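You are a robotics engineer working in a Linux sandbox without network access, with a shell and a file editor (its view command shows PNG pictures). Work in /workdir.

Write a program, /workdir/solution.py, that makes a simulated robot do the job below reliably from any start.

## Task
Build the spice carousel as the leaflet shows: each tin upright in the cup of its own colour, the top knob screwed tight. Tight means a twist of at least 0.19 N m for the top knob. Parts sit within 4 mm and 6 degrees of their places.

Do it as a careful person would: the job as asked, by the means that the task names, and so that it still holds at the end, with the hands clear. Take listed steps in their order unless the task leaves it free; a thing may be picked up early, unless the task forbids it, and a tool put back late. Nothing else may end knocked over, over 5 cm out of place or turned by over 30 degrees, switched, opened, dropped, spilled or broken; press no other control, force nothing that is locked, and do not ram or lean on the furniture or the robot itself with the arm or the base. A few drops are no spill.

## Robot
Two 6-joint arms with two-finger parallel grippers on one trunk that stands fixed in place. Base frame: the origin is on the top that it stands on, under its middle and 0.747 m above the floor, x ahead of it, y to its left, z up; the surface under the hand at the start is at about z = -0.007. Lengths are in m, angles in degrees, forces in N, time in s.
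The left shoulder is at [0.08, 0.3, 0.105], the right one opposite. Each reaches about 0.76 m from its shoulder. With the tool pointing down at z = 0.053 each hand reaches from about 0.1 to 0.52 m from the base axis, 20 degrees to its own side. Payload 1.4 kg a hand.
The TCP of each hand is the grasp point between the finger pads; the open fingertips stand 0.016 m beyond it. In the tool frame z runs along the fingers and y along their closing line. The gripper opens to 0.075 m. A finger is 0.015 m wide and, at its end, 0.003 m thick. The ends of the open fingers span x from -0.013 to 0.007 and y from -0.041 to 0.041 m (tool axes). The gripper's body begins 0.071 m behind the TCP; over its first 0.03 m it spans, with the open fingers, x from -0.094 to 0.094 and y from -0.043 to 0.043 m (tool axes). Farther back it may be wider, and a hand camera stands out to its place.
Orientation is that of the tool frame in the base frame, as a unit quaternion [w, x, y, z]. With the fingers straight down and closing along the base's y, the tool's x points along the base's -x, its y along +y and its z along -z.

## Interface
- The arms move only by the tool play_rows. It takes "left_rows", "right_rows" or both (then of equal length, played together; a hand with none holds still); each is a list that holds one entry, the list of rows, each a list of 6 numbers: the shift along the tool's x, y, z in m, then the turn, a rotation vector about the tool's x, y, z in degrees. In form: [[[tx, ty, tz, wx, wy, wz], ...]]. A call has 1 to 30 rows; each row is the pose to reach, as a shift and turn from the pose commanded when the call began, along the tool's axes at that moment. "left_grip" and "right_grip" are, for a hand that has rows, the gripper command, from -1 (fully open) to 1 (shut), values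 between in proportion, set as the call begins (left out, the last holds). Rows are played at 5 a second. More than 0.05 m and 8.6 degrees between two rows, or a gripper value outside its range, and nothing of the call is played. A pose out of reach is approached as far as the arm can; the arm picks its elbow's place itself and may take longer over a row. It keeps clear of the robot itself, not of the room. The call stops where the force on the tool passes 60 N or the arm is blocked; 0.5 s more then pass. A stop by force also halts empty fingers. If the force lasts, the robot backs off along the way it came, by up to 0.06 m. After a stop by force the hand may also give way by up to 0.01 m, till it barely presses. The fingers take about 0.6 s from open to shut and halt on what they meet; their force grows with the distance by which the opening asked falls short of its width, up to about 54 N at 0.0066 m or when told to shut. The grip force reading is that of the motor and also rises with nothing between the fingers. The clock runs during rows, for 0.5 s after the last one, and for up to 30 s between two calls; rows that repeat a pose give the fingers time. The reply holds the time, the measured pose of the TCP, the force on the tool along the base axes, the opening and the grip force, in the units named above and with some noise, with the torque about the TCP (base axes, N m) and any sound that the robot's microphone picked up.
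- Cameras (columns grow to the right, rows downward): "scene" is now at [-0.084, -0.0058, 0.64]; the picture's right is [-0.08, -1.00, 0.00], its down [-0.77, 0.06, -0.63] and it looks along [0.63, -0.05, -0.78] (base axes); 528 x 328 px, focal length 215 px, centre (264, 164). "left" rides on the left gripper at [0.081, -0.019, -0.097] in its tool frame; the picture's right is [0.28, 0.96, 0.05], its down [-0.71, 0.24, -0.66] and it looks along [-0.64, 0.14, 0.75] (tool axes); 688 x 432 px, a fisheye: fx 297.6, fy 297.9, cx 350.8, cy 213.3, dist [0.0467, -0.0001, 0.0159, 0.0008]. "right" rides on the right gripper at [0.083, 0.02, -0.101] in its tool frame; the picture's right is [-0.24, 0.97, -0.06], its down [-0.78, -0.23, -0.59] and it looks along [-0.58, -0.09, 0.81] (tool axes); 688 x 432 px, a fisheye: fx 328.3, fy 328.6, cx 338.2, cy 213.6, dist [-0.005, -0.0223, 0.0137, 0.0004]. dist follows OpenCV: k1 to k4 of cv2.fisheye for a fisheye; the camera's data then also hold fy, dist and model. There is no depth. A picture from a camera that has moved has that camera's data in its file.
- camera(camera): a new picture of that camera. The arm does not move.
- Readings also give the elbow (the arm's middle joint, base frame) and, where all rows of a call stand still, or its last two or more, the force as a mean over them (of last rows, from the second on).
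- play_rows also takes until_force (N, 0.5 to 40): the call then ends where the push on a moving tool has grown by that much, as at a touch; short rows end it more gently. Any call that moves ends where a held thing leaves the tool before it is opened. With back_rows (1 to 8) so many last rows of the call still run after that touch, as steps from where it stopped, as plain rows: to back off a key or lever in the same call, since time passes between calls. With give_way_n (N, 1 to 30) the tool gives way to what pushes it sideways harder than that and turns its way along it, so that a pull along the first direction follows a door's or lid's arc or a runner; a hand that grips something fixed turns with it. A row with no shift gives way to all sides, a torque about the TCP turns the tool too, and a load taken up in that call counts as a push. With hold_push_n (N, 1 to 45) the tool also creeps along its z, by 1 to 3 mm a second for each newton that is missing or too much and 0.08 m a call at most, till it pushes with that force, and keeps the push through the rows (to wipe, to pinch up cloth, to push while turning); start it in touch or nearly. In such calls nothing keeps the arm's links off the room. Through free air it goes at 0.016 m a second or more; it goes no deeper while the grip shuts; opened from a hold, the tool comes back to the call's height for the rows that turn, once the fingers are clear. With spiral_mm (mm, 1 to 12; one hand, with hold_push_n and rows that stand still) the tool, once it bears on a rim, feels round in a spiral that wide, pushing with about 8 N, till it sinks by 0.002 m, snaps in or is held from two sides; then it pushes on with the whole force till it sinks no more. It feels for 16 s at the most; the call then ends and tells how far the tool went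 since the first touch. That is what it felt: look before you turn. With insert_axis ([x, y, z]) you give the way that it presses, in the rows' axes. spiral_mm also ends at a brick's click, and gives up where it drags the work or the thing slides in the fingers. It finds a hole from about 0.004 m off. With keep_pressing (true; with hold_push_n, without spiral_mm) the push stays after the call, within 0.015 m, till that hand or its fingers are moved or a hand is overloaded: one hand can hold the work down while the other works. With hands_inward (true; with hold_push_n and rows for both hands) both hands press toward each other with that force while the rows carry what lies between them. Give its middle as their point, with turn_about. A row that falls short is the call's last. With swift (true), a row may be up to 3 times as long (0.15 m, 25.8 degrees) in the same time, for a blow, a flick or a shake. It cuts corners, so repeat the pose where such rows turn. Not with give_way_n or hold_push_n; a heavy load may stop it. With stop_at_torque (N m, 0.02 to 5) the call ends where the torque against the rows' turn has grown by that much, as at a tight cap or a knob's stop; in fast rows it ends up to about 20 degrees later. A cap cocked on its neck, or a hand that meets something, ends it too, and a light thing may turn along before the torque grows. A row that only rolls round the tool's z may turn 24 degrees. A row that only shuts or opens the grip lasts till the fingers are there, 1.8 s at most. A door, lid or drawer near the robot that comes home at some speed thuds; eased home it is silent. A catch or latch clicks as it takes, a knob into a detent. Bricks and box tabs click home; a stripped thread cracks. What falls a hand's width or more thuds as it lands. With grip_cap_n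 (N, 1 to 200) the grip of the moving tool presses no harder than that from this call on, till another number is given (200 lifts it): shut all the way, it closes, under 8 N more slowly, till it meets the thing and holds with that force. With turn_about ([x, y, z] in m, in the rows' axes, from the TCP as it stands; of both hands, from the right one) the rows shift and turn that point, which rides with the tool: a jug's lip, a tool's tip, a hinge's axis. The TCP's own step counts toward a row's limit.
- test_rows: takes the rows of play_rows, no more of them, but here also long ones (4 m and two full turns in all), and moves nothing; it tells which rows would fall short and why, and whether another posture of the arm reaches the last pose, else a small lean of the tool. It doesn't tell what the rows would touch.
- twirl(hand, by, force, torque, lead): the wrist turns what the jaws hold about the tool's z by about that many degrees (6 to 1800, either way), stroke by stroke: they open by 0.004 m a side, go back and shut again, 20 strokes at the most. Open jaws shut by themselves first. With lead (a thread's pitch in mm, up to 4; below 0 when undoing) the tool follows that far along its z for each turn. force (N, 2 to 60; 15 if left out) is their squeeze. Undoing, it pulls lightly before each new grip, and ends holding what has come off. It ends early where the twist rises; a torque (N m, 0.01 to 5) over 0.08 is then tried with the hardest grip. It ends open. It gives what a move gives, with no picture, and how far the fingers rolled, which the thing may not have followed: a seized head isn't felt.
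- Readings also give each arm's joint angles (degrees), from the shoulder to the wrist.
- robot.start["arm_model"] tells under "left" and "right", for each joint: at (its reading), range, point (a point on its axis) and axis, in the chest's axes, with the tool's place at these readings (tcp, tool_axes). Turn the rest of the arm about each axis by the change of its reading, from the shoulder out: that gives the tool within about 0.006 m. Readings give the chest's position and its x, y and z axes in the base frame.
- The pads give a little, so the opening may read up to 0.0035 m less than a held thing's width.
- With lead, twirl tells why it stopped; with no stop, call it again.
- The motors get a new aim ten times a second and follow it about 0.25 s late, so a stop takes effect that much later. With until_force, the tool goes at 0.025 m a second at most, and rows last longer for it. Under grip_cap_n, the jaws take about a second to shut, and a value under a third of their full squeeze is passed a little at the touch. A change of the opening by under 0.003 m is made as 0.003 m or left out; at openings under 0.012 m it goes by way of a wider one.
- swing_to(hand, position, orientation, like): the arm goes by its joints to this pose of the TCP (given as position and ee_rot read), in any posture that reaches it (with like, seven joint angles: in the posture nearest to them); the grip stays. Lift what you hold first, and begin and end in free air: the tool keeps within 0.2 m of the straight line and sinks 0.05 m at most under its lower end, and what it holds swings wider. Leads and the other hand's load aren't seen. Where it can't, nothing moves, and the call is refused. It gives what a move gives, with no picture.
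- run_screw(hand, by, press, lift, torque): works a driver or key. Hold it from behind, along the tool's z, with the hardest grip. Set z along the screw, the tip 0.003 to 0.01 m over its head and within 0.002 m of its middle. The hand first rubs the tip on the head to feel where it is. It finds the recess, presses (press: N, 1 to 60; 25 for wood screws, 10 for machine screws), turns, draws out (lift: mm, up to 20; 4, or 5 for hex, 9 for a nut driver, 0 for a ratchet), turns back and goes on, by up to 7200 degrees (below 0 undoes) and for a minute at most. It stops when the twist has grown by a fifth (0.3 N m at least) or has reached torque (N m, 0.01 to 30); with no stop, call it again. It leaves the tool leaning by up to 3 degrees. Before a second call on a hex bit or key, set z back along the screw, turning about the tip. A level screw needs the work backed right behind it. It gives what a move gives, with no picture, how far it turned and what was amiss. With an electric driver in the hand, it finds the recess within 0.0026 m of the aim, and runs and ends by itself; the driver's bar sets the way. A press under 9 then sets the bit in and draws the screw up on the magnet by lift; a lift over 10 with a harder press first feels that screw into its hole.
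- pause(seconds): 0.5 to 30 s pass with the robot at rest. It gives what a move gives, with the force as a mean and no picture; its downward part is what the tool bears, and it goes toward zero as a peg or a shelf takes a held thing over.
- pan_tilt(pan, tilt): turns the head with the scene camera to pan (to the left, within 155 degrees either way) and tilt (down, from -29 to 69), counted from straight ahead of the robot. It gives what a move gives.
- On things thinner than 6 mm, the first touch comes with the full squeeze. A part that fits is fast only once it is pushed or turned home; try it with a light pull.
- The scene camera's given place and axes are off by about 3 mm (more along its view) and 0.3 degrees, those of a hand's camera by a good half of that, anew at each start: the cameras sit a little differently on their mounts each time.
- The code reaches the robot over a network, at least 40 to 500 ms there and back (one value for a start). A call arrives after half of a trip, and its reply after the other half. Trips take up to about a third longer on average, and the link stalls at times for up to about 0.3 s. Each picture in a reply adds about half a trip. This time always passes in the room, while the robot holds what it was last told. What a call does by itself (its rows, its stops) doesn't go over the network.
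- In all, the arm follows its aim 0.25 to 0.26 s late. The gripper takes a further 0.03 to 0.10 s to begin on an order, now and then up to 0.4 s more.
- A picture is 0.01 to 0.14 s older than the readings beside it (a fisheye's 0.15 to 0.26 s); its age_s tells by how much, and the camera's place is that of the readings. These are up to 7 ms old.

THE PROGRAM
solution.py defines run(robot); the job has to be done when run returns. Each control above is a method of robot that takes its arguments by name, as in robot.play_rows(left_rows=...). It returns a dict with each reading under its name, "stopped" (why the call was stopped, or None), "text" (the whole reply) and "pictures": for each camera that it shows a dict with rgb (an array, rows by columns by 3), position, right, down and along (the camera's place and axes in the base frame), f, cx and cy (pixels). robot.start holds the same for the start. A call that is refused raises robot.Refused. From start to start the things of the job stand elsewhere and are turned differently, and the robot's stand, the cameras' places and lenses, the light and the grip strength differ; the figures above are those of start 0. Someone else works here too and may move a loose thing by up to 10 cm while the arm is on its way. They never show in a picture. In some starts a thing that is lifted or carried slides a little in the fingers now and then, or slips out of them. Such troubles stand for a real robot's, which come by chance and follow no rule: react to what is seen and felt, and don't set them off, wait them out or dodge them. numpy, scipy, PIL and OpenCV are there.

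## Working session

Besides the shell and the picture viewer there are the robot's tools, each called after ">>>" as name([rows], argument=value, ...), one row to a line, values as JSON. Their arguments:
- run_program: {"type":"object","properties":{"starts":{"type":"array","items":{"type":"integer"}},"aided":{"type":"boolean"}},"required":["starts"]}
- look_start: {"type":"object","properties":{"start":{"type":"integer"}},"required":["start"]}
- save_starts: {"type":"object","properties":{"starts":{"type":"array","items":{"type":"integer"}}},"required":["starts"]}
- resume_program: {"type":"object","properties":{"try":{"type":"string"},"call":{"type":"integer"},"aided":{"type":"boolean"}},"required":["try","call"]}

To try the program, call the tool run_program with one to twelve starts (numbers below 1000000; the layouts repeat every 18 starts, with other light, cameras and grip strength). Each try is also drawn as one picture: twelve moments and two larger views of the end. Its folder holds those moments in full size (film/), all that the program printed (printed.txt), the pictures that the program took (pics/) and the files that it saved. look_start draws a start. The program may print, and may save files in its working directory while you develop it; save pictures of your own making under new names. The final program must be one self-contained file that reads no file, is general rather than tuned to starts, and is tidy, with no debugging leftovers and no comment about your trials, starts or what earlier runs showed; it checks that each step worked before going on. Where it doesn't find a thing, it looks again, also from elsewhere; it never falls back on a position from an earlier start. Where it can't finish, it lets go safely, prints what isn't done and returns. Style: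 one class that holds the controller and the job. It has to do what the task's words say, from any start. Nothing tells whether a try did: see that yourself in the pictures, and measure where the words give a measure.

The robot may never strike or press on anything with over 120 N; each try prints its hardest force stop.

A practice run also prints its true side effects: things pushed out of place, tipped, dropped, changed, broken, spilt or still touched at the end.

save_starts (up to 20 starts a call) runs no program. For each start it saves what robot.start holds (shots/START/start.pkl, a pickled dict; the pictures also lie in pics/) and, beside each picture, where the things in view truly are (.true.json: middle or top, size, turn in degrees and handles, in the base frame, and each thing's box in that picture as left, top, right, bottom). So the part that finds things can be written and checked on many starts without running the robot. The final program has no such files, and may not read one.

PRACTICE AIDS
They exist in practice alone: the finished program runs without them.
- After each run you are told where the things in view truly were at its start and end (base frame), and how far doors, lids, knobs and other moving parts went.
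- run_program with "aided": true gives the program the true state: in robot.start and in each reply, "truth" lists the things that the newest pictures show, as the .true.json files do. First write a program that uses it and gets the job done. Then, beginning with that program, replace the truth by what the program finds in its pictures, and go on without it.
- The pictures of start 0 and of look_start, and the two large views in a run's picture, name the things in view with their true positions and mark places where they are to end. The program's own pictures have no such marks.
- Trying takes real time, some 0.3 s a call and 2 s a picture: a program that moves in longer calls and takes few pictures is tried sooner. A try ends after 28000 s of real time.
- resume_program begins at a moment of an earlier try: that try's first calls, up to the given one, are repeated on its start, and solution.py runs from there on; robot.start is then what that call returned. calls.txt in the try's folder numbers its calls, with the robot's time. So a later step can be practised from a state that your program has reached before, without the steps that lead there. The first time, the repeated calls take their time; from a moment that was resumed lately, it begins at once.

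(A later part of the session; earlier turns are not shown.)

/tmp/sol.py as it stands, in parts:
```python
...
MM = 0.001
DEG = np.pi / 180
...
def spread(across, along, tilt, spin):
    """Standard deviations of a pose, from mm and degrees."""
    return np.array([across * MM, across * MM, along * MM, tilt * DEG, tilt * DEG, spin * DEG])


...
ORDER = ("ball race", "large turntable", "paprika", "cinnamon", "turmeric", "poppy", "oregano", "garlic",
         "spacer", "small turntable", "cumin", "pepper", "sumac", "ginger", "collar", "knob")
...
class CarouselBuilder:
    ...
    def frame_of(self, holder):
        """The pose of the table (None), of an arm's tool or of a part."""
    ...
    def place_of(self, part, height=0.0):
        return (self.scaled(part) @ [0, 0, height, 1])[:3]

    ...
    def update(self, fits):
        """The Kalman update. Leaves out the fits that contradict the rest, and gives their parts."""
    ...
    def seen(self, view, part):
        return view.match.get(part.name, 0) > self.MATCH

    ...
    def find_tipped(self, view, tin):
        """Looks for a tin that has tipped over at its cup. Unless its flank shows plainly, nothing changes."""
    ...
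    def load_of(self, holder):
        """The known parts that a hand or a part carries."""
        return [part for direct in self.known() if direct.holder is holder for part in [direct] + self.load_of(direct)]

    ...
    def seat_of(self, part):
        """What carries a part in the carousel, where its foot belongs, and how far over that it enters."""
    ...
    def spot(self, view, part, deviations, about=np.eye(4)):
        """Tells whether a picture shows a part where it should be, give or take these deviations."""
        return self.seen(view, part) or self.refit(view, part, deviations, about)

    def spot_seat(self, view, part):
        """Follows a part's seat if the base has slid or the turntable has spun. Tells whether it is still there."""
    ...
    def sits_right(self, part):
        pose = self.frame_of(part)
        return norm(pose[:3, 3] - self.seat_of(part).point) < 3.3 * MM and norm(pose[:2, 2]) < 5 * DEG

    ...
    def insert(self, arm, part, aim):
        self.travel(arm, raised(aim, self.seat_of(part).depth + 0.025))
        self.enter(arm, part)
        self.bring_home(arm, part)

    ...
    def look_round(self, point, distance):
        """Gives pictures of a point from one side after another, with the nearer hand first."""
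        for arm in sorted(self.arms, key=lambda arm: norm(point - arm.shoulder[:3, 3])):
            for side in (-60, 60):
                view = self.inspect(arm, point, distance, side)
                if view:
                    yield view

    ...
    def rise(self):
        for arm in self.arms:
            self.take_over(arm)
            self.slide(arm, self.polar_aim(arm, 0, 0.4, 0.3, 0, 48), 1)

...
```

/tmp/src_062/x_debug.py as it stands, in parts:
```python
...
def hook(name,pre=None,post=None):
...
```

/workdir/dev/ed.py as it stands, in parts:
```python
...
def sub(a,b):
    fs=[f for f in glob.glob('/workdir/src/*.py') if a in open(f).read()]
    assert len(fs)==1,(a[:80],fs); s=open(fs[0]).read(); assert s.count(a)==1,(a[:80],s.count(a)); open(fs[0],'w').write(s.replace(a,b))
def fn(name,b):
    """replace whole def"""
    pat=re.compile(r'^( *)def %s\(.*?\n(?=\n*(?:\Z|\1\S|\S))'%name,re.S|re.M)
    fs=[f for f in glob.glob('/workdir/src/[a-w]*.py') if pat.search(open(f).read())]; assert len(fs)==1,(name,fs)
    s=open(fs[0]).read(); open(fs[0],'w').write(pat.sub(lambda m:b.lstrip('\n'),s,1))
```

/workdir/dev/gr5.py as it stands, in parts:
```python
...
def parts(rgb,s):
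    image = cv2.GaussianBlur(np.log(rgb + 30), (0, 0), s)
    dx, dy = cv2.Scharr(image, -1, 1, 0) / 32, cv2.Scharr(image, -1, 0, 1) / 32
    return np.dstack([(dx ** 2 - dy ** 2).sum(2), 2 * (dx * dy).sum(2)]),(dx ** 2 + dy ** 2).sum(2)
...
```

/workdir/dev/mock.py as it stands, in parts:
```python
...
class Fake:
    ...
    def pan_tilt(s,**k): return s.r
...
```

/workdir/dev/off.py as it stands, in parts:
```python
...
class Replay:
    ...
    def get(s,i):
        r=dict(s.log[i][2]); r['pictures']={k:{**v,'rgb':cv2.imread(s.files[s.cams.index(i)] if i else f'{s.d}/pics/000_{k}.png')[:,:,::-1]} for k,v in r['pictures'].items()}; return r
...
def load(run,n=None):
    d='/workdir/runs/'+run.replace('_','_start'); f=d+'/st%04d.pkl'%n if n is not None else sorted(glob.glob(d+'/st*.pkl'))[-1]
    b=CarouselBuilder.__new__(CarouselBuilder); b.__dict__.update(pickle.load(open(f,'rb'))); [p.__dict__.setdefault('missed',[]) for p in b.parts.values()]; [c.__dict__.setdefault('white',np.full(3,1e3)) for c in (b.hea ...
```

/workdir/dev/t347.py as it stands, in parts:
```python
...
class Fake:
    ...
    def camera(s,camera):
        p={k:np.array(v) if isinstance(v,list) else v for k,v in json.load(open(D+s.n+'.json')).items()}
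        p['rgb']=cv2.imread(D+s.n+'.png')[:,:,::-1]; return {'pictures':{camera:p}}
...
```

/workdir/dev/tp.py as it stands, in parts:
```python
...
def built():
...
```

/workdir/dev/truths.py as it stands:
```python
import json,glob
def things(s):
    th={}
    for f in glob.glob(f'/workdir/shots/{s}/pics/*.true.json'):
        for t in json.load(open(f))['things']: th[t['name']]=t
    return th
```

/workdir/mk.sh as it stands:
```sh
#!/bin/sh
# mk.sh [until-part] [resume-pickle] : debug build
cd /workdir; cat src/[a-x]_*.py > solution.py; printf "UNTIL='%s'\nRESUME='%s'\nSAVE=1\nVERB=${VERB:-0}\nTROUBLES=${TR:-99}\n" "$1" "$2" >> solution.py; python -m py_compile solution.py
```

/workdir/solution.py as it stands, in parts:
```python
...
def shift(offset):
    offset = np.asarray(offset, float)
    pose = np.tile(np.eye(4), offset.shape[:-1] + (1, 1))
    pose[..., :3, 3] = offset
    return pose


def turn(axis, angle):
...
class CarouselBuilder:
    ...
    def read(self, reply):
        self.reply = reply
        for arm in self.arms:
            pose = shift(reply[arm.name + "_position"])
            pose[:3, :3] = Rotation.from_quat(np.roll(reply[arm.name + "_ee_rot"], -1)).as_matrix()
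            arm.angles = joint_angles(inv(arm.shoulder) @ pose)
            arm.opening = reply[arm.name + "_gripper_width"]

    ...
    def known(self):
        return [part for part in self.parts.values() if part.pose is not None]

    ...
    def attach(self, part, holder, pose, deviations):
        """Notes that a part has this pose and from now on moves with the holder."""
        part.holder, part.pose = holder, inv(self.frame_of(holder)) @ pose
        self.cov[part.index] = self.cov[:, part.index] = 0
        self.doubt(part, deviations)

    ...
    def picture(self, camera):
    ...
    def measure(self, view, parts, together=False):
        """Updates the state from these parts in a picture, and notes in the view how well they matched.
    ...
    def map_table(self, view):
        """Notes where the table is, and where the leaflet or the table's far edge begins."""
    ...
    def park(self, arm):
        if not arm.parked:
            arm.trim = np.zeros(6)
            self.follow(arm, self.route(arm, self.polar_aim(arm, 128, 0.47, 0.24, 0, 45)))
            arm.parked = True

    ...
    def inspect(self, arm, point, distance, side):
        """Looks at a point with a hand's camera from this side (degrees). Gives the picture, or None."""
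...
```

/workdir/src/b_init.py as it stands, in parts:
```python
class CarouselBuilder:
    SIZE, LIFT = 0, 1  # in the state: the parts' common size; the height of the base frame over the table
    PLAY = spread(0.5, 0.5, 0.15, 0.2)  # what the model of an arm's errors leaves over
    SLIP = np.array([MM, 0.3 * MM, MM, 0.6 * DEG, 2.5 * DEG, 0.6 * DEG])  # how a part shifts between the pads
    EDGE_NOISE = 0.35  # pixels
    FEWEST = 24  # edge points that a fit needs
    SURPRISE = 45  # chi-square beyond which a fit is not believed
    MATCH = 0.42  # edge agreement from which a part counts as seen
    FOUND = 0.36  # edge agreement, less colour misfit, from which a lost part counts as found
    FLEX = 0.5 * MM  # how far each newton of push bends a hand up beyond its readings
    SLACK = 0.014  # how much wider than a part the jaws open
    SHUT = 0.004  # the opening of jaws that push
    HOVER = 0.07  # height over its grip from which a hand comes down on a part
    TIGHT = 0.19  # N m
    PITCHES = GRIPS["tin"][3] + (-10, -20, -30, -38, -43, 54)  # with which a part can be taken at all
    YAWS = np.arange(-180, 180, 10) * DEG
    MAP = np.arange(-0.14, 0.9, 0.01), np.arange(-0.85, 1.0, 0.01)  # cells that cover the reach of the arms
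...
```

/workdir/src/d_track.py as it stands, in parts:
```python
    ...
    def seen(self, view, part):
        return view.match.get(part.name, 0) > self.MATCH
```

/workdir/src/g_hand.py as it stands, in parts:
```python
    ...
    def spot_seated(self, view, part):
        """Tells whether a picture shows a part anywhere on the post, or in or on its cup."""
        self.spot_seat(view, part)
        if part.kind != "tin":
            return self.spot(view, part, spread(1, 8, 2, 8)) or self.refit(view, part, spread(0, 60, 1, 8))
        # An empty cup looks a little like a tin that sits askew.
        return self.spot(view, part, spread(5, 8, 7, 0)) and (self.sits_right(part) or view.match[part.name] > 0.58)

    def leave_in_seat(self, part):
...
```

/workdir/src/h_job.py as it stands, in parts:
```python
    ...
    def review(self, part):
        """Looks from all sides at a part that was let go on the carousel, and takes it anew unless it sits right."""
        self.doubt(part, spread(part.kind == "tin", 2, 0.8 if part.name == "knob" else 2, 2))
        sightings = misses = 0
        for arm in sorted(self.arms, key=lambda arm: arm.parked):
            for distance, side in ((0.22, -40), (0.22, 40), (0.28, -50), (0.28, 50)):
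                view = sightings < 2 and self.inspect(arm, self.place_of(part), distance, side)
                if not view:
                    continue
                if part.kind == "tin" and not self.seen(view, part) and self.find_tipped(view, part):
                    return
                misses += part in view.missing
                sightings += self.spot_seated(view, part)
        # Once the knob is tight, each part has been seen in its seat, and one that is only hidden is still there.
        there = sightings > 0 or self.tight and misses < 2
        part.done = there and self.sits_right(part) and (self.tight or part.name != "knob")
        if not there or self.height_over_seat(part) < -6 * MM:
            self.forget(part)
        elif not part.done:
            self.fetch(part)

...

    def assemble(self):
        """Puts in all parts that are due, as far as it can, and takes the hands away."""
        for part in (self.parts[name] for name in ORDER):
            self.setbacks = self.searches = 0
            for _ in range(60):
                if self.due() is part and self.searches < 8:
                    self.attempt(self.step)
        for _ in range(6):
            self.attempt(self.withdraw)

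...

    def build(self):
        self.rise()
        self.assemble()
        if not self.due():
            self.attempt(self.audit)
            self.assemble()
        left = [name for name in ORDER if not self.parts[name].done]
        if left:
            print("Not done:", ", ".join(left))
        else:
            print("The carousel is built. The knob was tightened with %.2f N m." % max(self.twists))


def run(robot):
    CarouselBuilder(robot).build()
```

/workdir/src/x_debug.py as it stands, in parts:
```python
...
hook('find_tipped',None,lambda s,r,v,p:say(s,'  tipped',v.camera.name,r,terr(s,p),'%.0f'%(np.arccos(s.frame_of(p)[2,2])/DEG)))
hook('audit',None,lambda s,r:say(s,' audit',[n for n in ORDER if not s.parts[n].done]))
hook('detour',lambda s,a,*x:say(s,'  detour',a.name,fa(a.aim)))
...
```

```bash
cd /workdir/dev && export OMP_NUM_THREADS=1 && time python t347.py; cat mock.py; cat ed.py
```

```text
576_scene {'papri': 0.66, 'turme': 0.6, 'garli': 0.0, 'cumin': 0.72, 'sumac': 0.61, 'peppe': 0.7, 'ginge': 0.82, 'large': 0.66, 'small': 0.52, 'knob': 0.0}
572_left {}
572_left {}
599_left {}
786_right {'cumin': 0.64, 'sumac': 0.76, 'peppe': 0.74, 'ginge': 0.09, 'small': 0.6}
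786_right {'cumin': 0.76, 'sumac': 0.81, 'peppe': 0.82, 'ginge': 0.07, 'small': 0.6, 'knob': 0.77}
791_right {'cumin': 0.74, 'sumac': 0.67, 'peppe': 0.73, 'ginge': 0.16, 'small': 0.56, 'knob': 0.68}
795_right {'cinna': 0.7, 'cumin': 0.78, 'sumac': 0.78, 'peppe': 0.64, 'ginge': 0.15, 'small': 0.67, 'knob': 0.0}
798_scene {'papri': 0.64, 'turme': 0.62, 'garli': 0.49, 'cumin': 0.77, 'peppe': 0.57, 'ginge': 0.55, 'large': 0.67, 'small': 0.47}
803_left match 0.17378557196951863 missing False tipped True [0.121 0.079 0.156] seated False 0.4200977685239489 False
807_left match 0.3729465143278791 missing False tipped True [0.121 0.079 0.156] seated False 0.4571509387293955 False
803_left match 0.03207102060717655 missing False tipped True [0.121 0.079 0.156] seated False 0.44393701422930837 False
807_left match 0.40464667411368394 missing False tipped True [0.12  0.079 0.157] seated False 0.47655468210780955 False
803_left match 0.04616436158924355 missing True tipped True [0.12  0.079 0.156] seated False 0.04616436158924355 True
807_left match 0.1945035888615801 missing True tipped True [0.12  0.079 0.157] seated False 0.1945035888615801 True
from off import *
from truths import things
import io,contextlib,traceback
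class Fake:
    Refused=KeyError
    def __init__(s,n):
        s.start=pickle.load(open(f'/workdir/shots/{n}/start.pkl','rb')); s.r=dict(s.start,stopped=None,text=''); s.t=0; s.n=0; s.turned=0
    def swing_to(s,**k): return s.r
    def pan_tilt(s,**k): return s.r
    def play_rows(s,**k):
        h='left' if 'left_rows' in k else 'right'; rows=np.array(k[h+'_rows'][0]); assert len(rows)<=30,len(rows); rows[:,3:]*=DEG
        P=nudge(np.vstack([np.zeros(6),rows])); d=step_of(inv(P[:-1])@P[1:])
        assert norm(d[:,:3],axis=1).max()<.05 and norm(d[:,3:],axis=1).max()<8.6*DEG,(norm(d[:,:3],axis=1).max(),norm(d[:,3:],axis=1).max()/DEG)
        T=shift(s.r[h+'_position']); T[:3,:3]=Rotation.from_quat(np.roll(s.r[h+'_ee_rot'],-1)).as_matrix(); T=T@P[-1]
        s.r[h+'_position']=T[:3,3]; s.r[h+'_ee_rot']=np.roll(Rotation.from_matrix(T[:3,:3]).as_quat(),1); s.t+=.2*len(rows)+.8; s.n+=1
        if h+'_grip' in k: s.r[h+'_gripper_width']=(1-k[h+'_grip'])*.0375 if k[h+'_grip']<1 else s.w
        s.r['stopped']=None
        if 'stop_at_torque' in k:
            s.turned+=1
            if s.turned>19: s.r['stopped']='torque'
        s.r[h+'_torque']=[0,0,.5 if s.turned>19 and h+'_grip' not in k and s.r[h+'_gripper_width']<=s.w+1e-6 else 0]
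        return s.r
class M(CarouselBuilder):
    def glance(s,*a): return True
    def look(s,a):
        a.aligned=True; p=s.parts['knob']
        if p.holder is s.base: p.pose[2,3]=max(p.pose[2,3]-.0007,.1925*s.size)
        return SimpleNamespace(match=dict.fromkeys(s.parts,1),missing=[])
    def find(s,*a): pass
    def vacated(s,*a): return False
    def start_thread(s,a,k,r):
        z=a.aim[2]; super().start_thread(a,k,9*DEG); s.slide(a,raised(a.aim,z-a.aim[2])); s.threaded=True; return True
    def audit(s): pass
    def picture(s,*a): pass
    def name_tins(s,*a): pass
    def step(s):
        try: super().step()
        except RuntimeError: print('@',s.due().name,[f.name for f in traceback.extract_tb(sys.exc_info()[2])][2:],[(s.to_polar(a,a.aim)/[DEG,MM,MM,DEG,DEG,DEG]).round().tolist() for a in s.arms if not a.parked],s.goal); raise
    def route(s,a,aim): s.goal=(s.to_polar(a,aim)/[DEG,MM,MM,DEG,DEG,DEG]).round(); return super().route(a,aim)
    def slide(s,a,aim,*x,**k): s.goal=(s.to_polar(a,aim)/[DEG,MM,MM,DEG,DEG,DEG]).round(); return super().slide(a,aim,*x,**k)
    def pick(s,a,p,aim): s.robot.w=s.width_of(p); s.o.append('E'*int(p.by_ends)+'%s%s%.0f'%(p.name[:3],a.name[0].upper(),aim[4]/DEG)); super().pick(a,p,aim)
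    def set_down(s,a,p): s.o[-1]+='*'; super().set_down(a,p)
    def lean_back(s,a,p): r=super().lean_back(a,p); s.o[-1]+='>%.0f:%.0f'%(a.aim[4]/DEG,r*1000); return r
def make(n,seed,move):
    rg=np.random.default_rng(seed*100+n); R=Fake(n); b=M(R); b.o=[]; T={short(k):v for k,v in things(n).items()}
    b.state[0]=T['large turntable']['size'][0]/.208
    xs,ys=b.MAP; c=T['base']['centre']
    f=max(t['centre'][0]+t['size'][0]/2 for k,t in T.items() if -.0<t['centre'][1]<.4 and k!='leaflet')+.025
    b.front=np.where((ys>0)&(ys<.42),max(f,.54),.72); b.table=(xs[:,None]<b.front)&(ys>-.45)&(ys<.8)&(xs[:,None]>-.08); b.votes=b.table*2.-1
    def free(p,at):
        O=b.obstacles(p); return (norm(O[:,:2]-at[:2],axis=1)-O[:,2]).min()>SHAPES[p.kind].radius+(.03 if p.name=='knob' else .01) and b.on_table(at[None],int(SHAPES[p.kind].radius*100)+2)[0]
    for k,p in b.parts.items():
        if k in T: p.pose=shift([*T[k]['centre'][:2],0])@turn(2,rg.uniform(0,7))
    for p in b.parts.values(): p.sure=True
    p=[p for p in b.parts.values() if p.pose is None][0]
    while p.pose is None:
        at=np.array([rg.uniform(.0,.56),rg.uniform(-.35,.3),0])
        if free(p,at): p.pose=shift(at)
    for i in range(50*move):
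        at=b.place_of(b.base)+ring(36)[rg.integers(36)]*rg.uniform(.04,.1)
        if free(b.base,at): b.base.pose=shift(at); break
    return b
if __name__=='__main__':
  seed,move=int(sys.argv[1]),int(sys.argv[2])
  for n in map(int,sys.argv[3:]) if sys.argv[3:] else range(18):
    b=make(n,seed,move); t=time.time(); f=io.StringIO()
    with contextlib.redirect_stdout(f):
        try: b.build()
        except Exception: print(traceback.format_exc()[-120:])
    o=[x for x in b.o if len(sys.argv)>3 or '*' in x or ':' in x and not x.endswith(':0') or x[3]=='R' and x[:3] in 'bal lar spa sma col kno']
    print(n,(b.place_of(b.base)[:2]*100).round(),'%.0fs'%(time.time()-t),'sim %.0f'%b.robot.t,b.robot.n,*o,list(dict.fromkeys(f.getvalue().replace('Trying again: ','').replace('The carousel is built.','').strip().split('\n'))),flush=True)
import re,glob
def sub(a,b):
    fs=[f for f in glob.glob('/workdir/src/*.py') if a in open(f).read()]
    assert len(fs)==1,(a[:80],fs); s=open(fs[0]).read(); assert s.count(a)==1,(a[:80],s.count(a)); open(fs[0],'w').write(s.replace(a,b))
def fn(name,b):
    """replace whole def"""
    pat=re.compile(r'^( *)def %s\(.*?\n(?=\n*(?:\Z|\1\S|\S))'%name,re.S|re.M)
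    fs=[f for f in glob.glob('/workdir/src/[a-w]*.py') if pat.search(open(f).read())]; assert len(fs)==1,(name,fs)
    s=open(fs[0]).read(); open(fs[0],'w').write(pat.sub(lambda m:b.lstrip('\n'),s,1))
real	0m13.332s
user	0m13.144s
sys	0m0.192s
```

```bash
cd /workdir && cat src/f_plan.py src/c_motion.py
```

```text
    # ------------------------------------------------------------ planning

    def obstacles(self, without=None):
        """Upright cylinders (x, y, radius, foot, top) around the stand and the parts that are not held."""
        solids = [(x, y, radius, 0, top) for x, y, radius, top in STAND]
        for part in self.load_of(None):
            pose = self.scaled(part)
            for x, y, radius, foot, top in SHAPES[part.kind].hull if part is not without else ():
                ends = moved(pose, np.array([(x, y, foot), (x, y, top)]))
                lean = radius * norm(pose[:2, 2])
                solids.append((*ends.mean(0)[:2], np.hypot(radius * self.size, norm(ends[0, :2] - ends[1, :2]) / 2),
                               ends[:, 2].min() - lean, ends[:, 2].max() + lean))
        return np.array(solids)

    def gap_to_leaflet(self, balls):
        """How far these balls are from the leaflet, which leans back, or from the table's far edge."""
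        front = np.interp(balls[..., 1], self.MAP[1], ndimage.minimum_filter1d(self.front, 9))
        return (front + 0.45 * balls[..., 2] - balls[..., 0]) * 0.9 - balls[..., 3]

    def own_room(self, arm, commands, opening, load=()):
        """For each command, the gap between the arm and the robot itself, or to what the robot has refused."""
        upper, fore, wrist, hand = self.arm_balls(arm, [arm.shoulder @ pose for pose in chain(commands)], opening, load)
        gaps = [0.1 * norm((commands - barred)[:, 1:], axis=1) - 0.006 for barred in arm.barred]
        for balls, others in ((hand, upper), (hand, BODY[None]), (np.hstack([fore, wrist]), MAST[None])):
            apart = norm(balls[:, :, None, :3] - others[:, None, :, :3], axis=-1)
            gaps.append((apart - balls[..., 3:] - others[:, None, :, 3]).min((1, 2)) + 0.002)
        return np.nan_to_num(np.min(gaps, 0), nan=-1)

    def room(self, arm, aims, opening, solids, load=()):
        """For each aim, the least gap between the arm with its load and all else, and the joints' leeway."""
        angles = self.readings_for(arm, aims)
        leeway, gaps = self.leeway(arm, angles), np.full(len(aims), -1.0)
        reached = leeway > -3 * DEG
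        if not reached.any():
            return gaps, leeway
        upper, fore, wrist, hand = self.arm_balls(arm, self.links(arm, angles[reached]), opening, load)
        balls = np.concatenate([hand, wrist, fore, upper[:, 3:]], 1)
        out = np.hypot(balls[..., :1] - solids[:, 0], balls[..., 1:2] - solids[:, 1]) - solids[:, 2]
        up = np.maximum(balls[..., 2:3] - solids[:, 4], solids[:, 3] - balls[..., 2:3])
        gap = np.where((out > 0) & (up > 0), np.hypot(out, up), np.maximum(out, up)) - balls[..., 3:]
        straddled = norm(aims[reached, None, :2] - solids[:, :2], axis=-1) < 0.01
        gap[:, FINGER_BALLS] += straddled[:, None]
        floor = balls[..., 2] - balls[..., 3]
        floor[:, FINGER_BALLS] += 0.015
        gap = np.min([gap.min(2), floor + 0.003, self.gap_to_leaflet(balls)], 0).min(1)
        gaps[reached] = np.minimum(gap, self.own_room(arm, angles[reached], opening, load))
        return gaps, leeway

    def ease(self, arm, aims, heights, opening, solids):
        """How well a hand can go up and down over each aim: 1 is with ease, 0 not at all."""
        gaps, leeway = self.room(arm, raised(aims, np.array(heights)[:, None]).reshape(-1, 6), opening, solids)
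        ease = np.minimum(np.minimum(gaps / 0.016, leeway / (12 * DEG)), 1).reshape(len(heights), -1).min(0)
        _, reach, _, yaw, pitch, _ = self.to_polar(arm, aims).T
        aside = (reach < 0.25) & (pitch > 25 * DEG)  # there the camera has more room beside the shoulder
        strain = np.interp(reach, (0.18, 0.26, 0.4, 0.8), (0.12, 0, 0, 0.32))
        return ease * (1 - 0.05 * (abs(yaw) - aside) ** 2 - strain)

    def heading(self, part):
        """Where the top of a lying part points."""
        return np.arctan2(*self.frame_of(part)[1::-1, 2])

    def best_aim(self, arm, part, grips, point, heights, solids=None):
        """The aim with which a hand best holds a part on a point, and its ease. All grips must suit its yaw.

        A lying part is taken by its ends or its flanks, and best so that the same grip can stand it up.
        """
        yaws, favour = self.YAWS + self.whim(), self.whim(len(self.YAWS))
        if self.lying(part):
            yaws = self.heading(part) + np.array([0, np.pi]) + part.by_ends * np.pi / 2
            favour = abs(grips[0][4] + np.array([90, -90]) * DEG) < 56 * DEG
        aims = [holding(grip, point, yaws) for grip in grips]
        solids = self.obstacles(part) if solids is None else solids
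        ease = np.min([self.ease(arm, each, heights, self.width_of(part) + self.SLACK, solids) for each in aims], 0)
        ease += favour * (ease > self.enough)
        return aims[0][ease.argmax()], ease.max()

    @property
    def enough(self):
        """The ease from which an aim is used. After setbacks, narrower places are tried."""
        return 0.3 / (1 + 0.5 * self.setbacks) - 0.01 * min(self.unreached, 12)

    def whim(self, count=None):
        """Chance that enters a choice after setbacks, so that what has failed is not just repeated."""
        return self.random.uniform(0, 0.15 * np.clip(self.setbacks - 1, 0, 4), count)

    def route(self, arm, aim):
        """Closely spaced aims that lead a hand to this one, clear of everything. A load is carried low."""
        solids, load = self.obstacles(), self.load_of(arm)
        ends = np.array([arm.aim, aim])
        end_gaps, end_leeway = self.room(arm, ends, arm.opening, solids, load)
        least = min(3 * DEG, end_leeway.min() - 0.3 * DEG)

        def free(path, margin):
            away = norm(path[:, None, :3] - ends[:, :3], axis=-1)
            wanted = np.minimum((np.maximum(end_gaps, -0.03) + 0.2 * away - 0.002).min(1), margin)
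            gaps, leeway = self.room(arm, path, arm.opening, solids, load)
            plain = (path[:, 2] < 0.42) & (path[:, 4] < 70 * DEG) & (abs(path[:, 5]) < 30 * DEG)
            return (gaps > wanted) & (leeway > least) & (plain | (away.min(1) < 0.05))

        heights = (0.08, 0.13, 0.16, 0.2, 0.24, 0.28) if load else (0.28, 0.25, 0.22, 0.18, 0.14)
        for attempt in range(200):
            corners = np.linspace(*self.to_polar(arm, ends), 3)[[0, 0, 1, 2, 2]]
            vias = corners[1:4]
            vias[:, 2] = max(*vias[:, 2], heights[attempt % len(heights)])
            scatter = min(attempt // len(heights) / 25, 1) * np.array([0.2, 0.06, 0.02, 0.5, 0.25, 0])
            vias += self.random.normal(size=(3, 6)) * scatter
            yaw = np.interp(vias[:, 2], (0.14, 0.21, 0.3), (110, 55, 35)) * DEG
            vias[:, 3] = np.clip(vias[:, 3], -yaw, yaw)
            vias[:, 1] = np.clip(vias[:, 1], 0.15, max(0.52, *corners[::4, 1]))
            pitch = np.interp(vias[:, 2], (0.1, 0.14, 0.21, 0.33), (-50, 0, 22, 50)) * DEG
            vias[:, 4] = np.maximum(vias[:, 4], pitch + 2.5 * np.clip(vias[:, 1] - 0.4, 0, 0.12))
            path = self.from_polar(arm, rounded(corners))
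            if self.leeway(arm, self.readings_for(arm, path)).min() > least and free(path, 0.021).all():
                return path[1:]
        return self.detour(arm, self.readings_for(arm, ends), free)

    def detour(self, arm, ends, free):
        """Joins two postures of an arm: grows a tree of free ways from each toward the other, then cuts corners."""
        def aims_at(angles):
            return np.array([aim_of(tool) for tool in self.links(arm, angles)[6]])

        def advance(start, target):
            leg = np.linspace(start, target, int(norm(target - start) / (2 * DEG)) + 2)[1:]
            reached = np.logical_and.accumulate(free(aims_at(leg), margin))
            return leg[reached], reached[-1]

        trees = [[end[None]] for end in ends]
        easy = self.readings_for(arm, self.polar_aim(arm, 0, 0.36, 0.3, 0, 48))
        for attempt, margin in enumerate(np.linspace(0.02, 0.011, 900)):
            first, second = trees[attempt % 2], trees[1 - attempt % 2]
            target = first[self.random.integers(len(first))][-1] + self.random.normal(size=6) * 14 * DEG
            target[1:] += self.random.uniform() ** 2 * (easy - target)[1:]
            for tree in (first, second):
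                way = tree[norm(np.array([way[-1] for way in tree]) - target, axis=1).argmin()]
                leg, joined = advance(way[-1], target)
                if not len(leg):
                    break
                tree.append(np.vstack([way, leg]))
                target = leg[-1]
            if joined:
                break
        else:
            raise RuntimeError("there is no free way for the %s hand" % arm.name)
        way = np.vstack([trees[0][-1], trees[1][-1][::-1]])
        for _ in range(40):
            start, end = np.sort(self.random.integers(len(way), size=2))
            leg, joined = advance(way[start], way[end])
            if joined:
                way = np.vstack([way[:start + 1], leg, way[end + 1:]])
        return aims_at(way[1:])

    def travel(self, arm, aim):
        """Brings a hand to an aim with the other one parked, and looks round before it comes down."""
        self.park(self.right if arm is self.left else self.left)
        path = self.route(arm, aim)
        arm.parked, arm.trim = False, np.zeros(6)
        most = 3 * len(path) // 4
        self.follow(arm, path[:most], 0.8 if self.load_of(arm) else 1)
        self.check_hold(arm)
        if not self.glance():
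            raise RuntimeError("something has been moved")
        self.follow(arm, path[most:], 0.8)

    def park(self, arm):
        if not arm.parked:
            arm.trim = np.zeros(6)
            self.follow(arm, self.route(arm, self.polar_aim(arm, 128, 0.47, 0.24, 0, 45)))
            arm.parked = True

    def viewpoint(self, arm, point, distance, side):
        """An aim from which a hand's camera sees a point over the fingers, as near this side as can be, or None."""
        bearing = np.arctan2(*(point - arm.shoulder[:3, 3])[1::-1])
        yaw, pitch, share = grid(np.arange(-90, 91, 15), np.arange(-20, 61, 10), (1, 0.85, 0.7, 0.55)).T
        aims = np.c_[np.zeros((len(yaw), 3)), bearing + yaw * DEG, pitch * DEG, 0 * yaw]
        sight = np.outer(share * distance, [0, -0.28, 1])
        aims[:, :3] = point - moved(tool_pose(aims) @ arm.mount, sight[:, None])[:, 0]
        gaps, leeway = self.room(arm, aims, FULL_OPENING, self.obstacles(), self.load_of(arm))
        free = (gaps > 0.035) & (leeway > 6 * DEG)
        return aims[free][(abs(yaw - side) - 70 * share + 0.1 * abs(pitch - 30))[free].argmin()] if free.any() else None

    def clearance(self, part, spots):
        """How much room a part would have on each of these spots."""
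        solids = np.vstack([self.obstacles(part), self.carousel()])
        gap = (norm(spots[:, None, :2] - solids[:, :2], axis=-1) - solids[:, 2]).min(1)
        gap = np.minimum(gap, self.gap_to_leaflet(np.insert(spots, 3, 0, axis=1)))
        return gap - SHAPES[part.kind].radius * self.size

    def free_spots(self, part):
        """Places on the table where a part can be set down, the best first."""
        spots = grid(*[axis[::2] for axis in self.MAP], [0])
        spots = spots[self.on_table(spots, 7) & (spots[:, 0] > 0.1)]
        gap = self.clearance(part, spots)
        worth = np.minimum(gap, 0.06) - 0.03 * norm(spots - self.place_of(part), axis=1)
        return spots[np.argsort(-worth)][gap[np.argsort(-worth)] > 0.018]

    def carousel(self):
        """The cylinder that the large turntable fills with its tins."""
        return np.r_[self.place_of(self.base)[:2], self.size * np.array([SHAPES["large turntable"].radius, 0, 0.093])]

    # ------------------------------------------------------------ moving

    def read(self, reply):
        self.reply = reply
        for arm in self.arms:
            pose = shift(reply[arm.name + "_position"])
            pose[:3, :3] = Rotation.from_quat(np.roll(reply[arm.name + "_ee_rot"], -1)).as_matrix()
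            arm.angles = joint_angles(inv(arm.shoulder) @ pose)
            arm.opening = reply[arm.name + "_gripper_width"]

    def root(self, arm):
        return shift([0, 0, self.state[self.LIFT]]) @ arm.shoulder @ nudge(self.state[arm.root])

    @staticmethod
    def error_terms(angles):
        """What each joint's error grows with: a constant, its angle, and the weight on it."""
        load = np.zeros_like(angles)
        bend = np.cumsum(angles[..., 1:4], -1)
        load[..., 3] = 1.3 * np.cos(bend[..., 2])
        load[..., 2] = load[..., 3] + 5 * np.cos(bend[..., 1] - 0.24)
        load[..., 1] = load[..., 2] + 8.5 * np.sin(bend[..., 0])
        return np.stack([np.ones_like(angles), angles, load], -2)

    def joint_errors(self, arm, angles):
        return (self.error_terms(angles) * self.state[arm.errors].reshape(3, 6)).sum(-2)

    def links(self, arm, angles):
        """True poses of joints and tool at these readings."""
        root = self.root(arm)
        poses = [root @ pose for pose in chain(angles + self.joint_errors(arm, angles))]
        return poses[:6] + [poses[6] @ nudge(self.state[arm.play])]

    def tool(self, arm):
        return self.links(arm, arm.angles)[6]

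    def readings_for(self, arm, aim):
        true = joint_angles(inv(self.root(arm)) @ tool_pose(aim) @ inv(nudge(self.state[arm.play])))
        return true - self.joint_errors(arm, true - self.joint_errors(arm, true))

    @staticmethod
    def leeway(arm, angles):
        """How far the joints are from their limits."""
        return np.nan_to_num(np.minimum(angles - arm.limits[0], arm.limits[1] - angles).min(-1), nan=-1)

    def take_over(self, arm):
        """Commands the pose that the arm is in, so that later rows count from a known pose.

        Where the robot finds that pose too cramped, the hand first edges up and away from its shoulder.
        """
        for _ in range(6):
            arm.sent, arm.trim, arm.push = arm.angles, np.zeros(6), 0
            arm.aim = aim_of(self.tool(arm))
            try:
                return self.read(self.robot.swing_to(hand=arm.name, position=list(self.reply[arm.name + "_position"]),
                                                     orientation=list(self.reply[arm.name + "_ee_rot"])))
            except self.robot.Refused:
                away = inv(self.tool(arm)) @ turn(2, arm.angles[0]) @ [3 * MM, 0, 3 * MM, 0]
                self.read(self.robot.play_rows(**{arm.name + "_rows": [[away.tolist() + [0, 0]]]}))
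        raise RuntimeError("the %s hand is stuck" % arm.name)

    def play(self, arm, path, **options):
        """Plays joint readings as rows. Tells whether they ran to their end."""
        rows = step_of(inv(chain(arm.sent)[6]) @ chain(path)[6])
        rows[:, 3:] /= DEG
        self.read(self.robot.play_rows(**{arm.name + "_rows": [rows.tolist()]}, **options))
        arm.sent, why = path[-1], self.reply["stopped"]
        short = re.search(r"approached as far.*?row (\d+)", self.reply["text"])
        if short:
            arm.barred.append(path[min(int(short[1]), len(path)) - 1])
            why = why or "a pose was out of reach"
        if why:
            self.take_over(arm)
            if "torque" not in why:
                raise RuntimeError(why)
        return not why

    def commands_for(self, arm, aims, push):
        """The commands that bring the soft joints to these aims while the pads bear down with a force."""
        path = self.readings_for(arm, aims)
        heights = (chain(path[:, None] + 1e-4 * np.eye(7, 6))[6] @ PAD)[..., 2, 3]
        levers = (heights[:, :6] - heights[:, 6:]) / 1e-4
        return np.clip(path + arm.trim - push * levers / STIFFNESS, *arm.limits)

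    def follow(self, arm, aims, pace=1.0, **options):
        """Moves along closely spaced aims, starting and stopping softly."""
        if self.leeway(arm, self.readings_for(arm, aims)).min() < -DEG:
            raise RuntimeError("a pose is out of reach")
        path = np.vstack([arm.sent, self.commands_for(arm, aims, arm.push)])
        poses = chain(path)[6]
        steps = step_of(inv(poses[:-1]) @ poses[1:])
        rows = np.maximum(norm(steps[:, :3], axis=1) / 0.03, norm(steps[:, 3:], axis=1) / (6.2 * DEG)) / pace
        rows = np.r_[0, np.cumsum(rows + 1e-6)]
        calls = int(np.ceil(rows[-1] / 27))
        time = np.linspace(0, 1, int(np.ceil(rows[-1] / calls + 0.7)) + 1)[1:]
        eased = np.r_[np.interp(time, (0, 0.1, 0.2, 0.8, 0.9, 1), (0, 0.03, 0.12, 0.88, 0.97, 1)), 1]
        arm.aim = aims[-1]
        for call in range(calls):
            at = (call + eased) * rows[-1] / calls
            if not self.play(arm, np.stack([np.interp(at, rows, joint) for joint in path.T], 1), **options):
                return False
        return True

    def slide(self, arm, aim, pace=0.5, **options):
        """Moves in a straight line."""
        way = aim - arm.aim
        way[3] = wrap(way[3])
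        return self.follow(arm, arm.aim + np.linspace(0, 1, 25)[1:, None] * way, pace, **options)

    def lag(self, arm):
        """Where the pads are, from where they should be."""
        return (self.tool(arm) @ PAD)[:3, 3] - arm.aim[:3]

    def creep(self, arm, aim, heights, within):
        """Comes down over an aim by steps, and trims the command for what the soft joints fall short."""
        for step in range(len(heights) + 6):
            if step >= len(heights) and norm(self.lag(arm) * [1, 1, 0.6]) < within:
                return
            arm.trim = np.clip(arm.trim + 0.7 * (self.readings_for(arm, arm.aim) - arm.angles), -3 * DEG, 3 * DEG)
            self.slide(arm, raised(aim, heights[min(step, len(heights) - 1)]), 0.3)

    def set_jaws(self, arm, opening, force=200):
        grip = float(np.clip(1 - 2 * opening / FULL_OPENING, -1, 1))
        self.play(arm, arm.sent[None], grip_cap_n=force, **{arm.name + "_grip": grip})

    @staticmethod
    def polar_aim(arm, bearing, reach, height, yaw, pitch):
        """An aim as seen from the shoulder; angles in degrees, counted toward the arm's own side."""
        bearing, yaw = arm.side * bearing * DEG, arm.side * yaw * DEG
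        x, y = arm.shoulder[:2, 3] + reach * np.array([np.cos(bearing), np.sin(bearing)])
        return np.array([x, y, height, bearing + yaw, pitch * DEG, 0])

    @staticmethod
    def to_polar(arm, aim):
        x, y = np.moveaxis(aim[..., :2] - arm.shoulder[:2, 3], -1, 0)
        polar = aim.copy()
        polar[..., 0], polar[..., 1] = np.arctan2(y, x), np.hypot(x, y)
        polar[..., 3] = wrap(aim[..., 3] - polar[..., 0])
        return polar

    @staticmethod
    def from_polar(arm, polar):
        aim = polar.copy()
        aim[..., 0] = arm.shoulder[0, 3] + polar[..., 1] * np.cos(polar[..., 0])
        aim[..., 1] = arm.shoulder[1, 3] + polar[..., 1] * np.sin(polar[..., 0])
        aim[..., 3] += polar[..., 0]
        return aim
```

```bash
cd /workdir/dev && export OMP_NUM_THREADS=1 && cat > /tmp/e1.py <<'EOF'
import sys; sys.path.insert(0,'/workdir/dev')
from ed import *
sub('''    FOUND = 0.36 ''','''    PLAIN = 0.58  # edge agreement beyond what an empty cup or a tipped tin gives for a tin in its cup
    FOUND = 0.36 ''')
sub('''        # An empty cup looks a little like a tin that sits askew.
        return self.spot(view, part, spread(5, 8, 7, 0)) and (self.sits_right(part) or view.match[part.name] > 0.58)
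''','''        return self.spot(view, part, spread(5, 8, 7, 0)) and (self.sits_right(part) or self.plainly_seen(view, part))
''')
sub('''        return view.match.get(part.name, 0) > self.MATCH
''','''        return view.match.get(part.name, 0) > self.MATCH

    def plainly_seen(self, view, part):
        return view.match.get(part.name, 0) > self.PLAIN
''')
sub('''if part.kind == "tin" and not self.seen(view, part) and self.find_tipped(view, part):''','''if part.kind == "tin" and not self.plainly_seen(view, part) and self.find_tipped(view, part):''')
fn('attempt','''
    def attempt(self, action, *arguments):
        try:
            action(*arguments)
        except (RuntimeError, ValueError, self.robot.Refused) as trouble:
            self.setbacks += 1
            print("Trying again:", trouble)
''')
fn('assemble','''
    def assemble(self, last):
        """Puts in all parts that are due, up to the one named. Tells whether it could."""
        for name in ORDER[:ORDER.index(last) + 1]:
            self.setbacks = self.searches = 0
            for _ in range(60):
                if not self.parts[name].done and self.searches < 8:
                    self.attempt(self.step)
            if not self.parts[name].done:
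                return False
        return True
''')
fn('audit','''
    def audit(self, turntable):
        """Looks anew at a turntable's tins after a hand has worked among them. Any not plainly seen is due again."""
        tins = self.load_of(turntable)
        for tin in tins:
            tin.done = False
        for view in self.look_round(self.place_of(turntable, 0.04), 0.26):
            for tin in tins:
                self.spot_seat(view, tin)
                tin.done = tin.done or self.plainly_seen(view, tin)
            if all(tin.done for tin in tins):
                break
''')
fn('build','''
    def build(self):
        self.rise()
        for turntable, last in (("large turntable", "spacer"), ("small turntable", "knob")):
            if not self.assemble(last):
                break
            self.attempt(self.audit, self.parts[turntable])
        else:
            self.assemble("knob")
        for _ in range(6):
            self.attempt(self.withdraw)
        left = [name for name in ORDER if not self.parts[name].done]
        if left:
            print("Not done:", ", ".join(left))
        else:
            print("The carousel is built. The knob was tightened with %.2f N m." % max(self.twists))
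''')
EOF
python /tmp/e1.py && cd .. && diff -r src /tmp/src_062 ; grep -n "\.done" src/[a-w]*.py
```

```text
diff -r src/b_init.py /tmp/src_062/b_init.py
11d10
<     PLAIN = 0.58  # edge agreement beyond what an empty cup or a tipped tin gives for a tin in its cup
diff -r src/d_track.py /tmp/src_062/d_track.py
260,262d259
< 
<     def plainly_seen(self, view, part):
<         return view.match.get(part.name, 0) > self.PLAIN
diff -r src/g_hand.py /tmp/src_062/g_hand.py
94c94,95
<         return self.spot(view, part, spread(5, 8, 7, 0)) and (self.sits_right(part) or self.plainly_seen(view, part))
---
>         # An empty cup looks a little like a tin that sits askew.
>         return self.spot(view, part, spread(5, 8, 7, 0)) and (self.sits_right(part) or view.match[part.name] > 0.58)
diff -r src/h_job.py /tmp/src_062/h_job.py
142c142
<                 if part.kind == "tin" and not self.plainly_seen(view, part) and self.find_tipped(view, part):
---
>                 if part.kind == "tin" and not self.seen(view, part) and self.find_tipped(view, part):
204c204
<     def attempt(self, action, *arguments):
---
>     def attempt(self, action):
206c206
<             action(*arguments)
---
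>             action()
216,218c216,218
<     def assemble(self, last):
<         """Puts in all parts that are due, up to the one named. Tells whether it could."""
<         for name in ORDER[:ORDER.index(last) + 1]:
---
>     def assemble(self):
>         """Puts in all parts that are due, as far as it can, and takes the hands away."""
>         for part in (self.parts[name] for name in ORDER):
221c221
<                 if not self.parts[name].done and self.searches < 8:
---
>                 if self.due() is part and self.searches < 8:
223,237c223,232
<             if not self.parts[name].done:
<                 return False
<         return True
< 
<     def audit(self, turntable):
<         """Looks anew at a turntable's tins after a hand has worked among them. Any not plainly seen is due again."""
<         tins = self.load_of(turntable)
<         for tin in tins:
<             tin.done = False
<         for view in self.look_round(self.place_of(turntable, 0.04), 0.26):
<             for tin in tins:
<                 self.spot_seat(view, tin)
<                 tin.done = tin.done or self.plainly_seen(view, tin)
<             if all(tin.done for tin in tins):
<                 break
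---
>         for _ in range(6):
>             self.attempt(self.withdraw)
> 
>     def audit(self):
>         """Takes a last look at the upper tins, among which the hands have worked. One that is missed is due again."""
>         view = self.picture(self.head)
>         self.measure(view, self.known())
>         for tin in self.load_of(self.parts["small turntable"]):
>             self.spot_seat(view, tin)
>             tin.done = view.match.get(tin.name, 0) > 1.25 * self.MATCH
241,248c236,239
<         for turntable, last in (("large turntable", "spacer"), ("small turntable", "knob")):
<             if not self.assemble(last):
<                 break
<             self.attempt(self.audit, self.parts[turntable])
<         else:
<             self.assemble("knob")
<         for _ in range(6):
<             self.attempt(self.withdraw)
---
>         self.assemble()
>         if not self.due():
>             self.attempt(self.audit)
>             self.assemble()
src/e_find.py:211:        if len(carousel) > 1 and sum(part.done for part in missing) > sum(self.seen(view, part) for part in carousel):
src/e_find.py:230:            if part.done and part.name in CUPS:
src/g_hand.py:329:            part.done = seen and self.sits_right(part)
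src/g_hand.py:330:            if part.done or not seen or part.kind == "tin":
src/h_job.py:76:        return next((self.parts[name] for name in ORDER if not self.parts[name].done), None)
src/h_job.py:148:        part.done = there and self.sits_right(part) and (self.tight or part.name != "knob")
src/h_job.py:151:        elif not part.done:
src/h_job.py:221:                if not self.parts[name].done and self.searches < 8:
src/h_job.py:223:            if not self.parts[name].done:
src/h_job.py:231:            tin.done = False
src/h_job.py:235:                tin.done = tin.done or self.plainly_seen(view, tin)
src/h_job.py:236:            if all(tin.done for tin in tins):
src/h_job.py:249:        left = [name for name in ORDER if not self.parts[name].done]
```

```bash
cd /workdir/dev && export OMP_NUM_THREADS=1 && cat > /tmp/e2.py <<'EOF'
import sys; sys.path.insert(0,'/workdir/dev')
from ed import *
sub('''            for tin in tins:
                self.spot_seat(view, tin)
                tin.done = tin.done or self.plainly_seen(view, tin)
''','''            self.spot_seat(view, tins[0])
            for tin in tins:
                tin.done = (tin.done or self.plainly_seen(view, tin)) and self.sits_right(tin)
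''')
sub('''hook('audit',None,lambda s,r:say(s,' audit',[n for n in ORDER if not s.parts[n].done]))''','''hook('audit',lambda s,t:G.update(au=t),lambda s,r,t:(G.pop('au'),say(s,' audit',[p.name for p in s.load_of(t) if not p.done])))
hook('spot_seat',None,lambda s,r,v,p:'au' in G and say(s,'  audit view',v.camera.name,*['%s:%.2f/%.1f/%.1f'%(p.name[:3],v.match.get(p.name,-1),norm(s.place_of(p)-s.seat_of(p).point)/MM,norm(s.frame_of(p)[:2,2])/DEG) for p in s.load_of(G['au'])]))''')
EOF
python /tmp/e2.py; sed -i '/def audit(s): pass/d' mock.py; sed -n '780,815p' ../runs/063_start347/calls.txt | cut -c1-120; (python mock.py 0 0 0 1 2 3 4 5 6 7 8 > /tmp/m1.txt 2>&1 &  python mock.py 0 0 9 10 11 12 13 14 15 16 17 > /tmp/m2.txt 2>&1; wait); cat /tmp/m1.txt /tmp/m2.txt | sed 's/ bal.* kno/ kno/' | cut -c1-220
```

```text
0 [38. 19.] 12s sim 1207 560 knob was tightened with 0.50 N m.']
1 [28. 17.] 12s sim 1250 560 knob was tightened with 0.50 N m.']
2 [33. 16.] 14s sim 1261 561 knob was tightened with 0.50 N m.']
3 [23. 17.] 14s sim 1237 548 knob was tightened with 0.50 N m.']
4 [30. 12.] 17s sim 1319 577 knob was tightened with 0.50 N m.']
5 [18.  9.] 14s sim 1212 532 knob was tightened with 0.50 N m.']
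6 [29. 18.] 15s sim 1205 540 knob was tightened with 0.50 N m.']
7 [23. 16.] 21s sim 1276 586 knob was tightened with 0.50 N m.']
8 [32. 22.] 16s sim 1095 522 knob was tightened with 0.50 N m.']
9 [26. 21.] 15s sim 1195 562 knob was tightened with 0.50 N m.']
10 [17.  2.] 14s sim 1251 538 knob was tightened with 0.50 N m.']
11 [27. 12.] 13s sim 1182 535 knob was tightened with 0.50 N m.']
12 [29. 13.] 15s sim 1270 564 knob was tightened with 0.50 N m.']
13 [34. 19.] 13s sim 1136 521 knob was tightened with 0.50 N m.']
14 [28. 16.] 19s sim 1328 594 knob was tightened with 0.50 N m.']
15 [24. 35.] 18s sim 1072 509 knob was tightened with 0.50 N m.']
16 [31. 18.] 12s sim 1179 530 knob was tightened with 0.50 N m.']
17 [17. 12.] 14s sim 1239 538 knob was tightened with 0.50 N m.']
```

```bash
cd /workdir; wc -l runs/063_start347/calls.txt; tail -32 runs/063_start347/calls.txt | cut -c1-110; grep -c "" /tmp/m1.txt; grep -o "\['.*" /tmp/m1.txt /tmp/m2.txt | cut -d: -f2- | sort | uniq -c; cat runs/063_start347/printed.txt
```

```text
772 runs/063_start347/calls.txt
741 1314.2 s play_rows
742 1315.3 s play_rows
743 1316.5 s play_rows
744 1317.7 s play_rows
745 1318.7 s play_rows
746 1319.8 s play_rows
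747 1321.6 s play_rows
748 1322.6 s play_rows
749 1322.7 s camera
750 1325.0 s play_rows
751 1327.2 s play_rows
752 1327.3 s camera
753 1328.7 s play_rows
754 1328.8 s camera
755 1332.2 s play_rows
756 1332.3 s camera
757 1334.1 s play_rows
758 1334.2 s camera
759 1340.5 s play_rows
760 1346.5 s play_rows
761 1346.6 s camera
762 1351.5 s play_rows
763 1356.1 s play_rows
764 1356.2 s camera
765 1358.0 s play_rows
766 1358.1 s camera
767 1359.8 s play_rows
768 1360.0 s camera
769 1361.6 s play_rows
770 1361.8 s camera
771 1366.8 s play_rows
772 1371.6 s play_rows
9
     18 ['The knob was tightened with 0.50 N m.']
Trying again: the paprika is not where it was
The carousel is built. The knob was tightened with 0.45 N m.
```

```bash
cd /workdir; sh mk.sh ''; cat >> solution.py <<'EOF'
def build(b):
    b.state[:2]=0.985,0.006; b.cov[0,0]=.01**2; b.cov[1,1]=.002**2
    b.attach(b.base,None,shift([.1777,.093,0]),spread(1.5,0,0,0)); b.base.sure=True
    for n in ORDER:
        p=b.parts[n]; s=b.seat_of(p); yaw={'large turntable':167+30,'small turntable':-122+45}.get(n,0)
        b.attach(p,s.holder,shift(s.point)@turn(2,yaw*DEG),spread(.5,.3,.3,2)); p.done=p.sure=True
    b.twists=[.45]; b.threaded=True
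    b.rise()
    for a in b.arms: b.park(a)
    for pan in (38,-35,3):
        b.read(b.robot.pan_tilt(pan=pan,tilt=58)); v=b.picture(b.head); b.measure(v,b.known()); b.map_table(v)
    for a in b.arms:
        for d,side in ((.33,0),(.3,-40),(.25,40),(.22,-30)):
            b.inspect(a,b.place_of(b.base,.12),d,side); say(b,a.name,a.aligned)
    b.attempt(b.audit,b.parts['small turntable']); b.assemble('knob')
    for _ in range(6): b.attempt(b.withdraw)
    print([n for n in ORDER if not b.parts[n].done])
CarouselBuilder.build=build
TROUBLES=14
EOF
python -m py_compile solution.py
```

```text
(no output)
```

>>> resume_program(try="063_start347", call=760, aided=true)

```text
start 347: the program ran to its end; ended at 1349 s after 0 calls; force stops 0; side effects: none; picture: runs/066_start347/film.png
truly, at the start (base frame, m): carousel base middle [0.177, 0.093, 0.095], turned 135.0 degrees; ball race middle [0.482, 0.056, 0.0], turned -156.0 degrees; paprika tin middle [0.38, -0.253, 0.021], turned 10.0 degrees; turmeric tin middle [0.182, -0.471, 0.021], turned -47.0 degrees; oregano tin middle [0.37, -0.163, 0.021], turned 121.0 degrees; cinnamon tin middle [0.291, -0.15, 0.021], turned -83.0 degrees; poppy tin middle [0.276, -0.223, 0.021], turned 53.0 degrees; garlic tin middle [0.176, -0.075, 0.021], turned 95.0 degrees; large turntable middle [0.362, 0.428, 0.012], turned -166.0 degrees; cumin tin middle [0.549, -0.266, 0.021], turned 136.0 degrees; sumac tin middle [0.416, -0.395, 0.021], turned -142.0 degrees; pepper tin middle [0.467, -0.116, 0.021], turned 129.0 degrees; ginger tin middle [0.159, -0.23, 0.021], turned 25.0 degrees; small turntable middle [0.438, 0.183, 0.022], turned -98.0 degrees; spacer column middle [0.322, -0.09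, 0.022], turned 92.0 degrees; brass collar middle [0.312, -0.002, 0.0], turned 18.0 degrees
truly, at the end (base frame, m): carousel base middle [0.178, 0.093, 0.095], turned 134.0 degrees; paprika tin middle [0.107, 0.071, 0.057], turned 96.0 degrees; turmeric tin middle [0.162, 0.02, 0.057], turned 2.0 degrees; poppy tin middle [0.193, 0.166, 0.057], turned 143.0 degrees; garlic tin middle [0.123, 0.144, 0.057], turned 94.0 degrees; large turntable middle [0.178, 0.093, 0.041], turned 167.0 degrees; cumin tin middle [0.188, 0.044, 0.148], turned -171.0 degrees; sumac tin middle [0.227, 0.104, 0.148], turned -91.0 degrees; pepper tin middle [0.166, 0.143, 0.148], turned 176.0 degrees; ginger tin middle [0.121, 0.078, 0.15], turned 98.0 degrees; small turntable middle [0.178, 0.093, 0.143], turned -122.0 degrees; brass collar middle [0.178, 0.093, 0.176], turned 93.0 degrees; top knob middle [0.178, 0.093, 0.202], turned 66.0 degrees
```

```bash
cd /workdir; ls runs/06[56]*; cat runs/066_start347/out.txt runs/066_start347/printed.txt | cut -c1-200
```

```text
calls.txt
film
film.png
log.pkl
out.txt
printed.txt
solution.py
Traceback (most recent call last):
  File "solution.py", line 2126, in run
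    else: s=CarouselBuilder(R)
            ~~~~~~~~~~~~~~~^^^
  File "solution.py", line 447, in __init__
    arm.mount = inv(arm.shoulder @ chain(arm.angles)[6]) @ camera_pose(robot.start["pictures"][arm.name])
                                                                       ~~~~~~~~~~~~~~~~~~~~~~~^^^^^^^^^^
KeyError: 'left'
END real 0 sim 0 cpu 1
```

```bash
cd /workdir; python - <<'EOF'
s=open('solution.py').read()
s=s.replace("else: s=CarouselBuilder(R)","else: st=R.start; R.start=pickle.load(open('/workdir/shots/347/start.pkl','rb')); s=CarouselBuilder(R); s.read(st)")
open('solution.py','w').write(s)
EOF
cp solution.py /tmp/t347_solution.py
```

```text
(no output)
```

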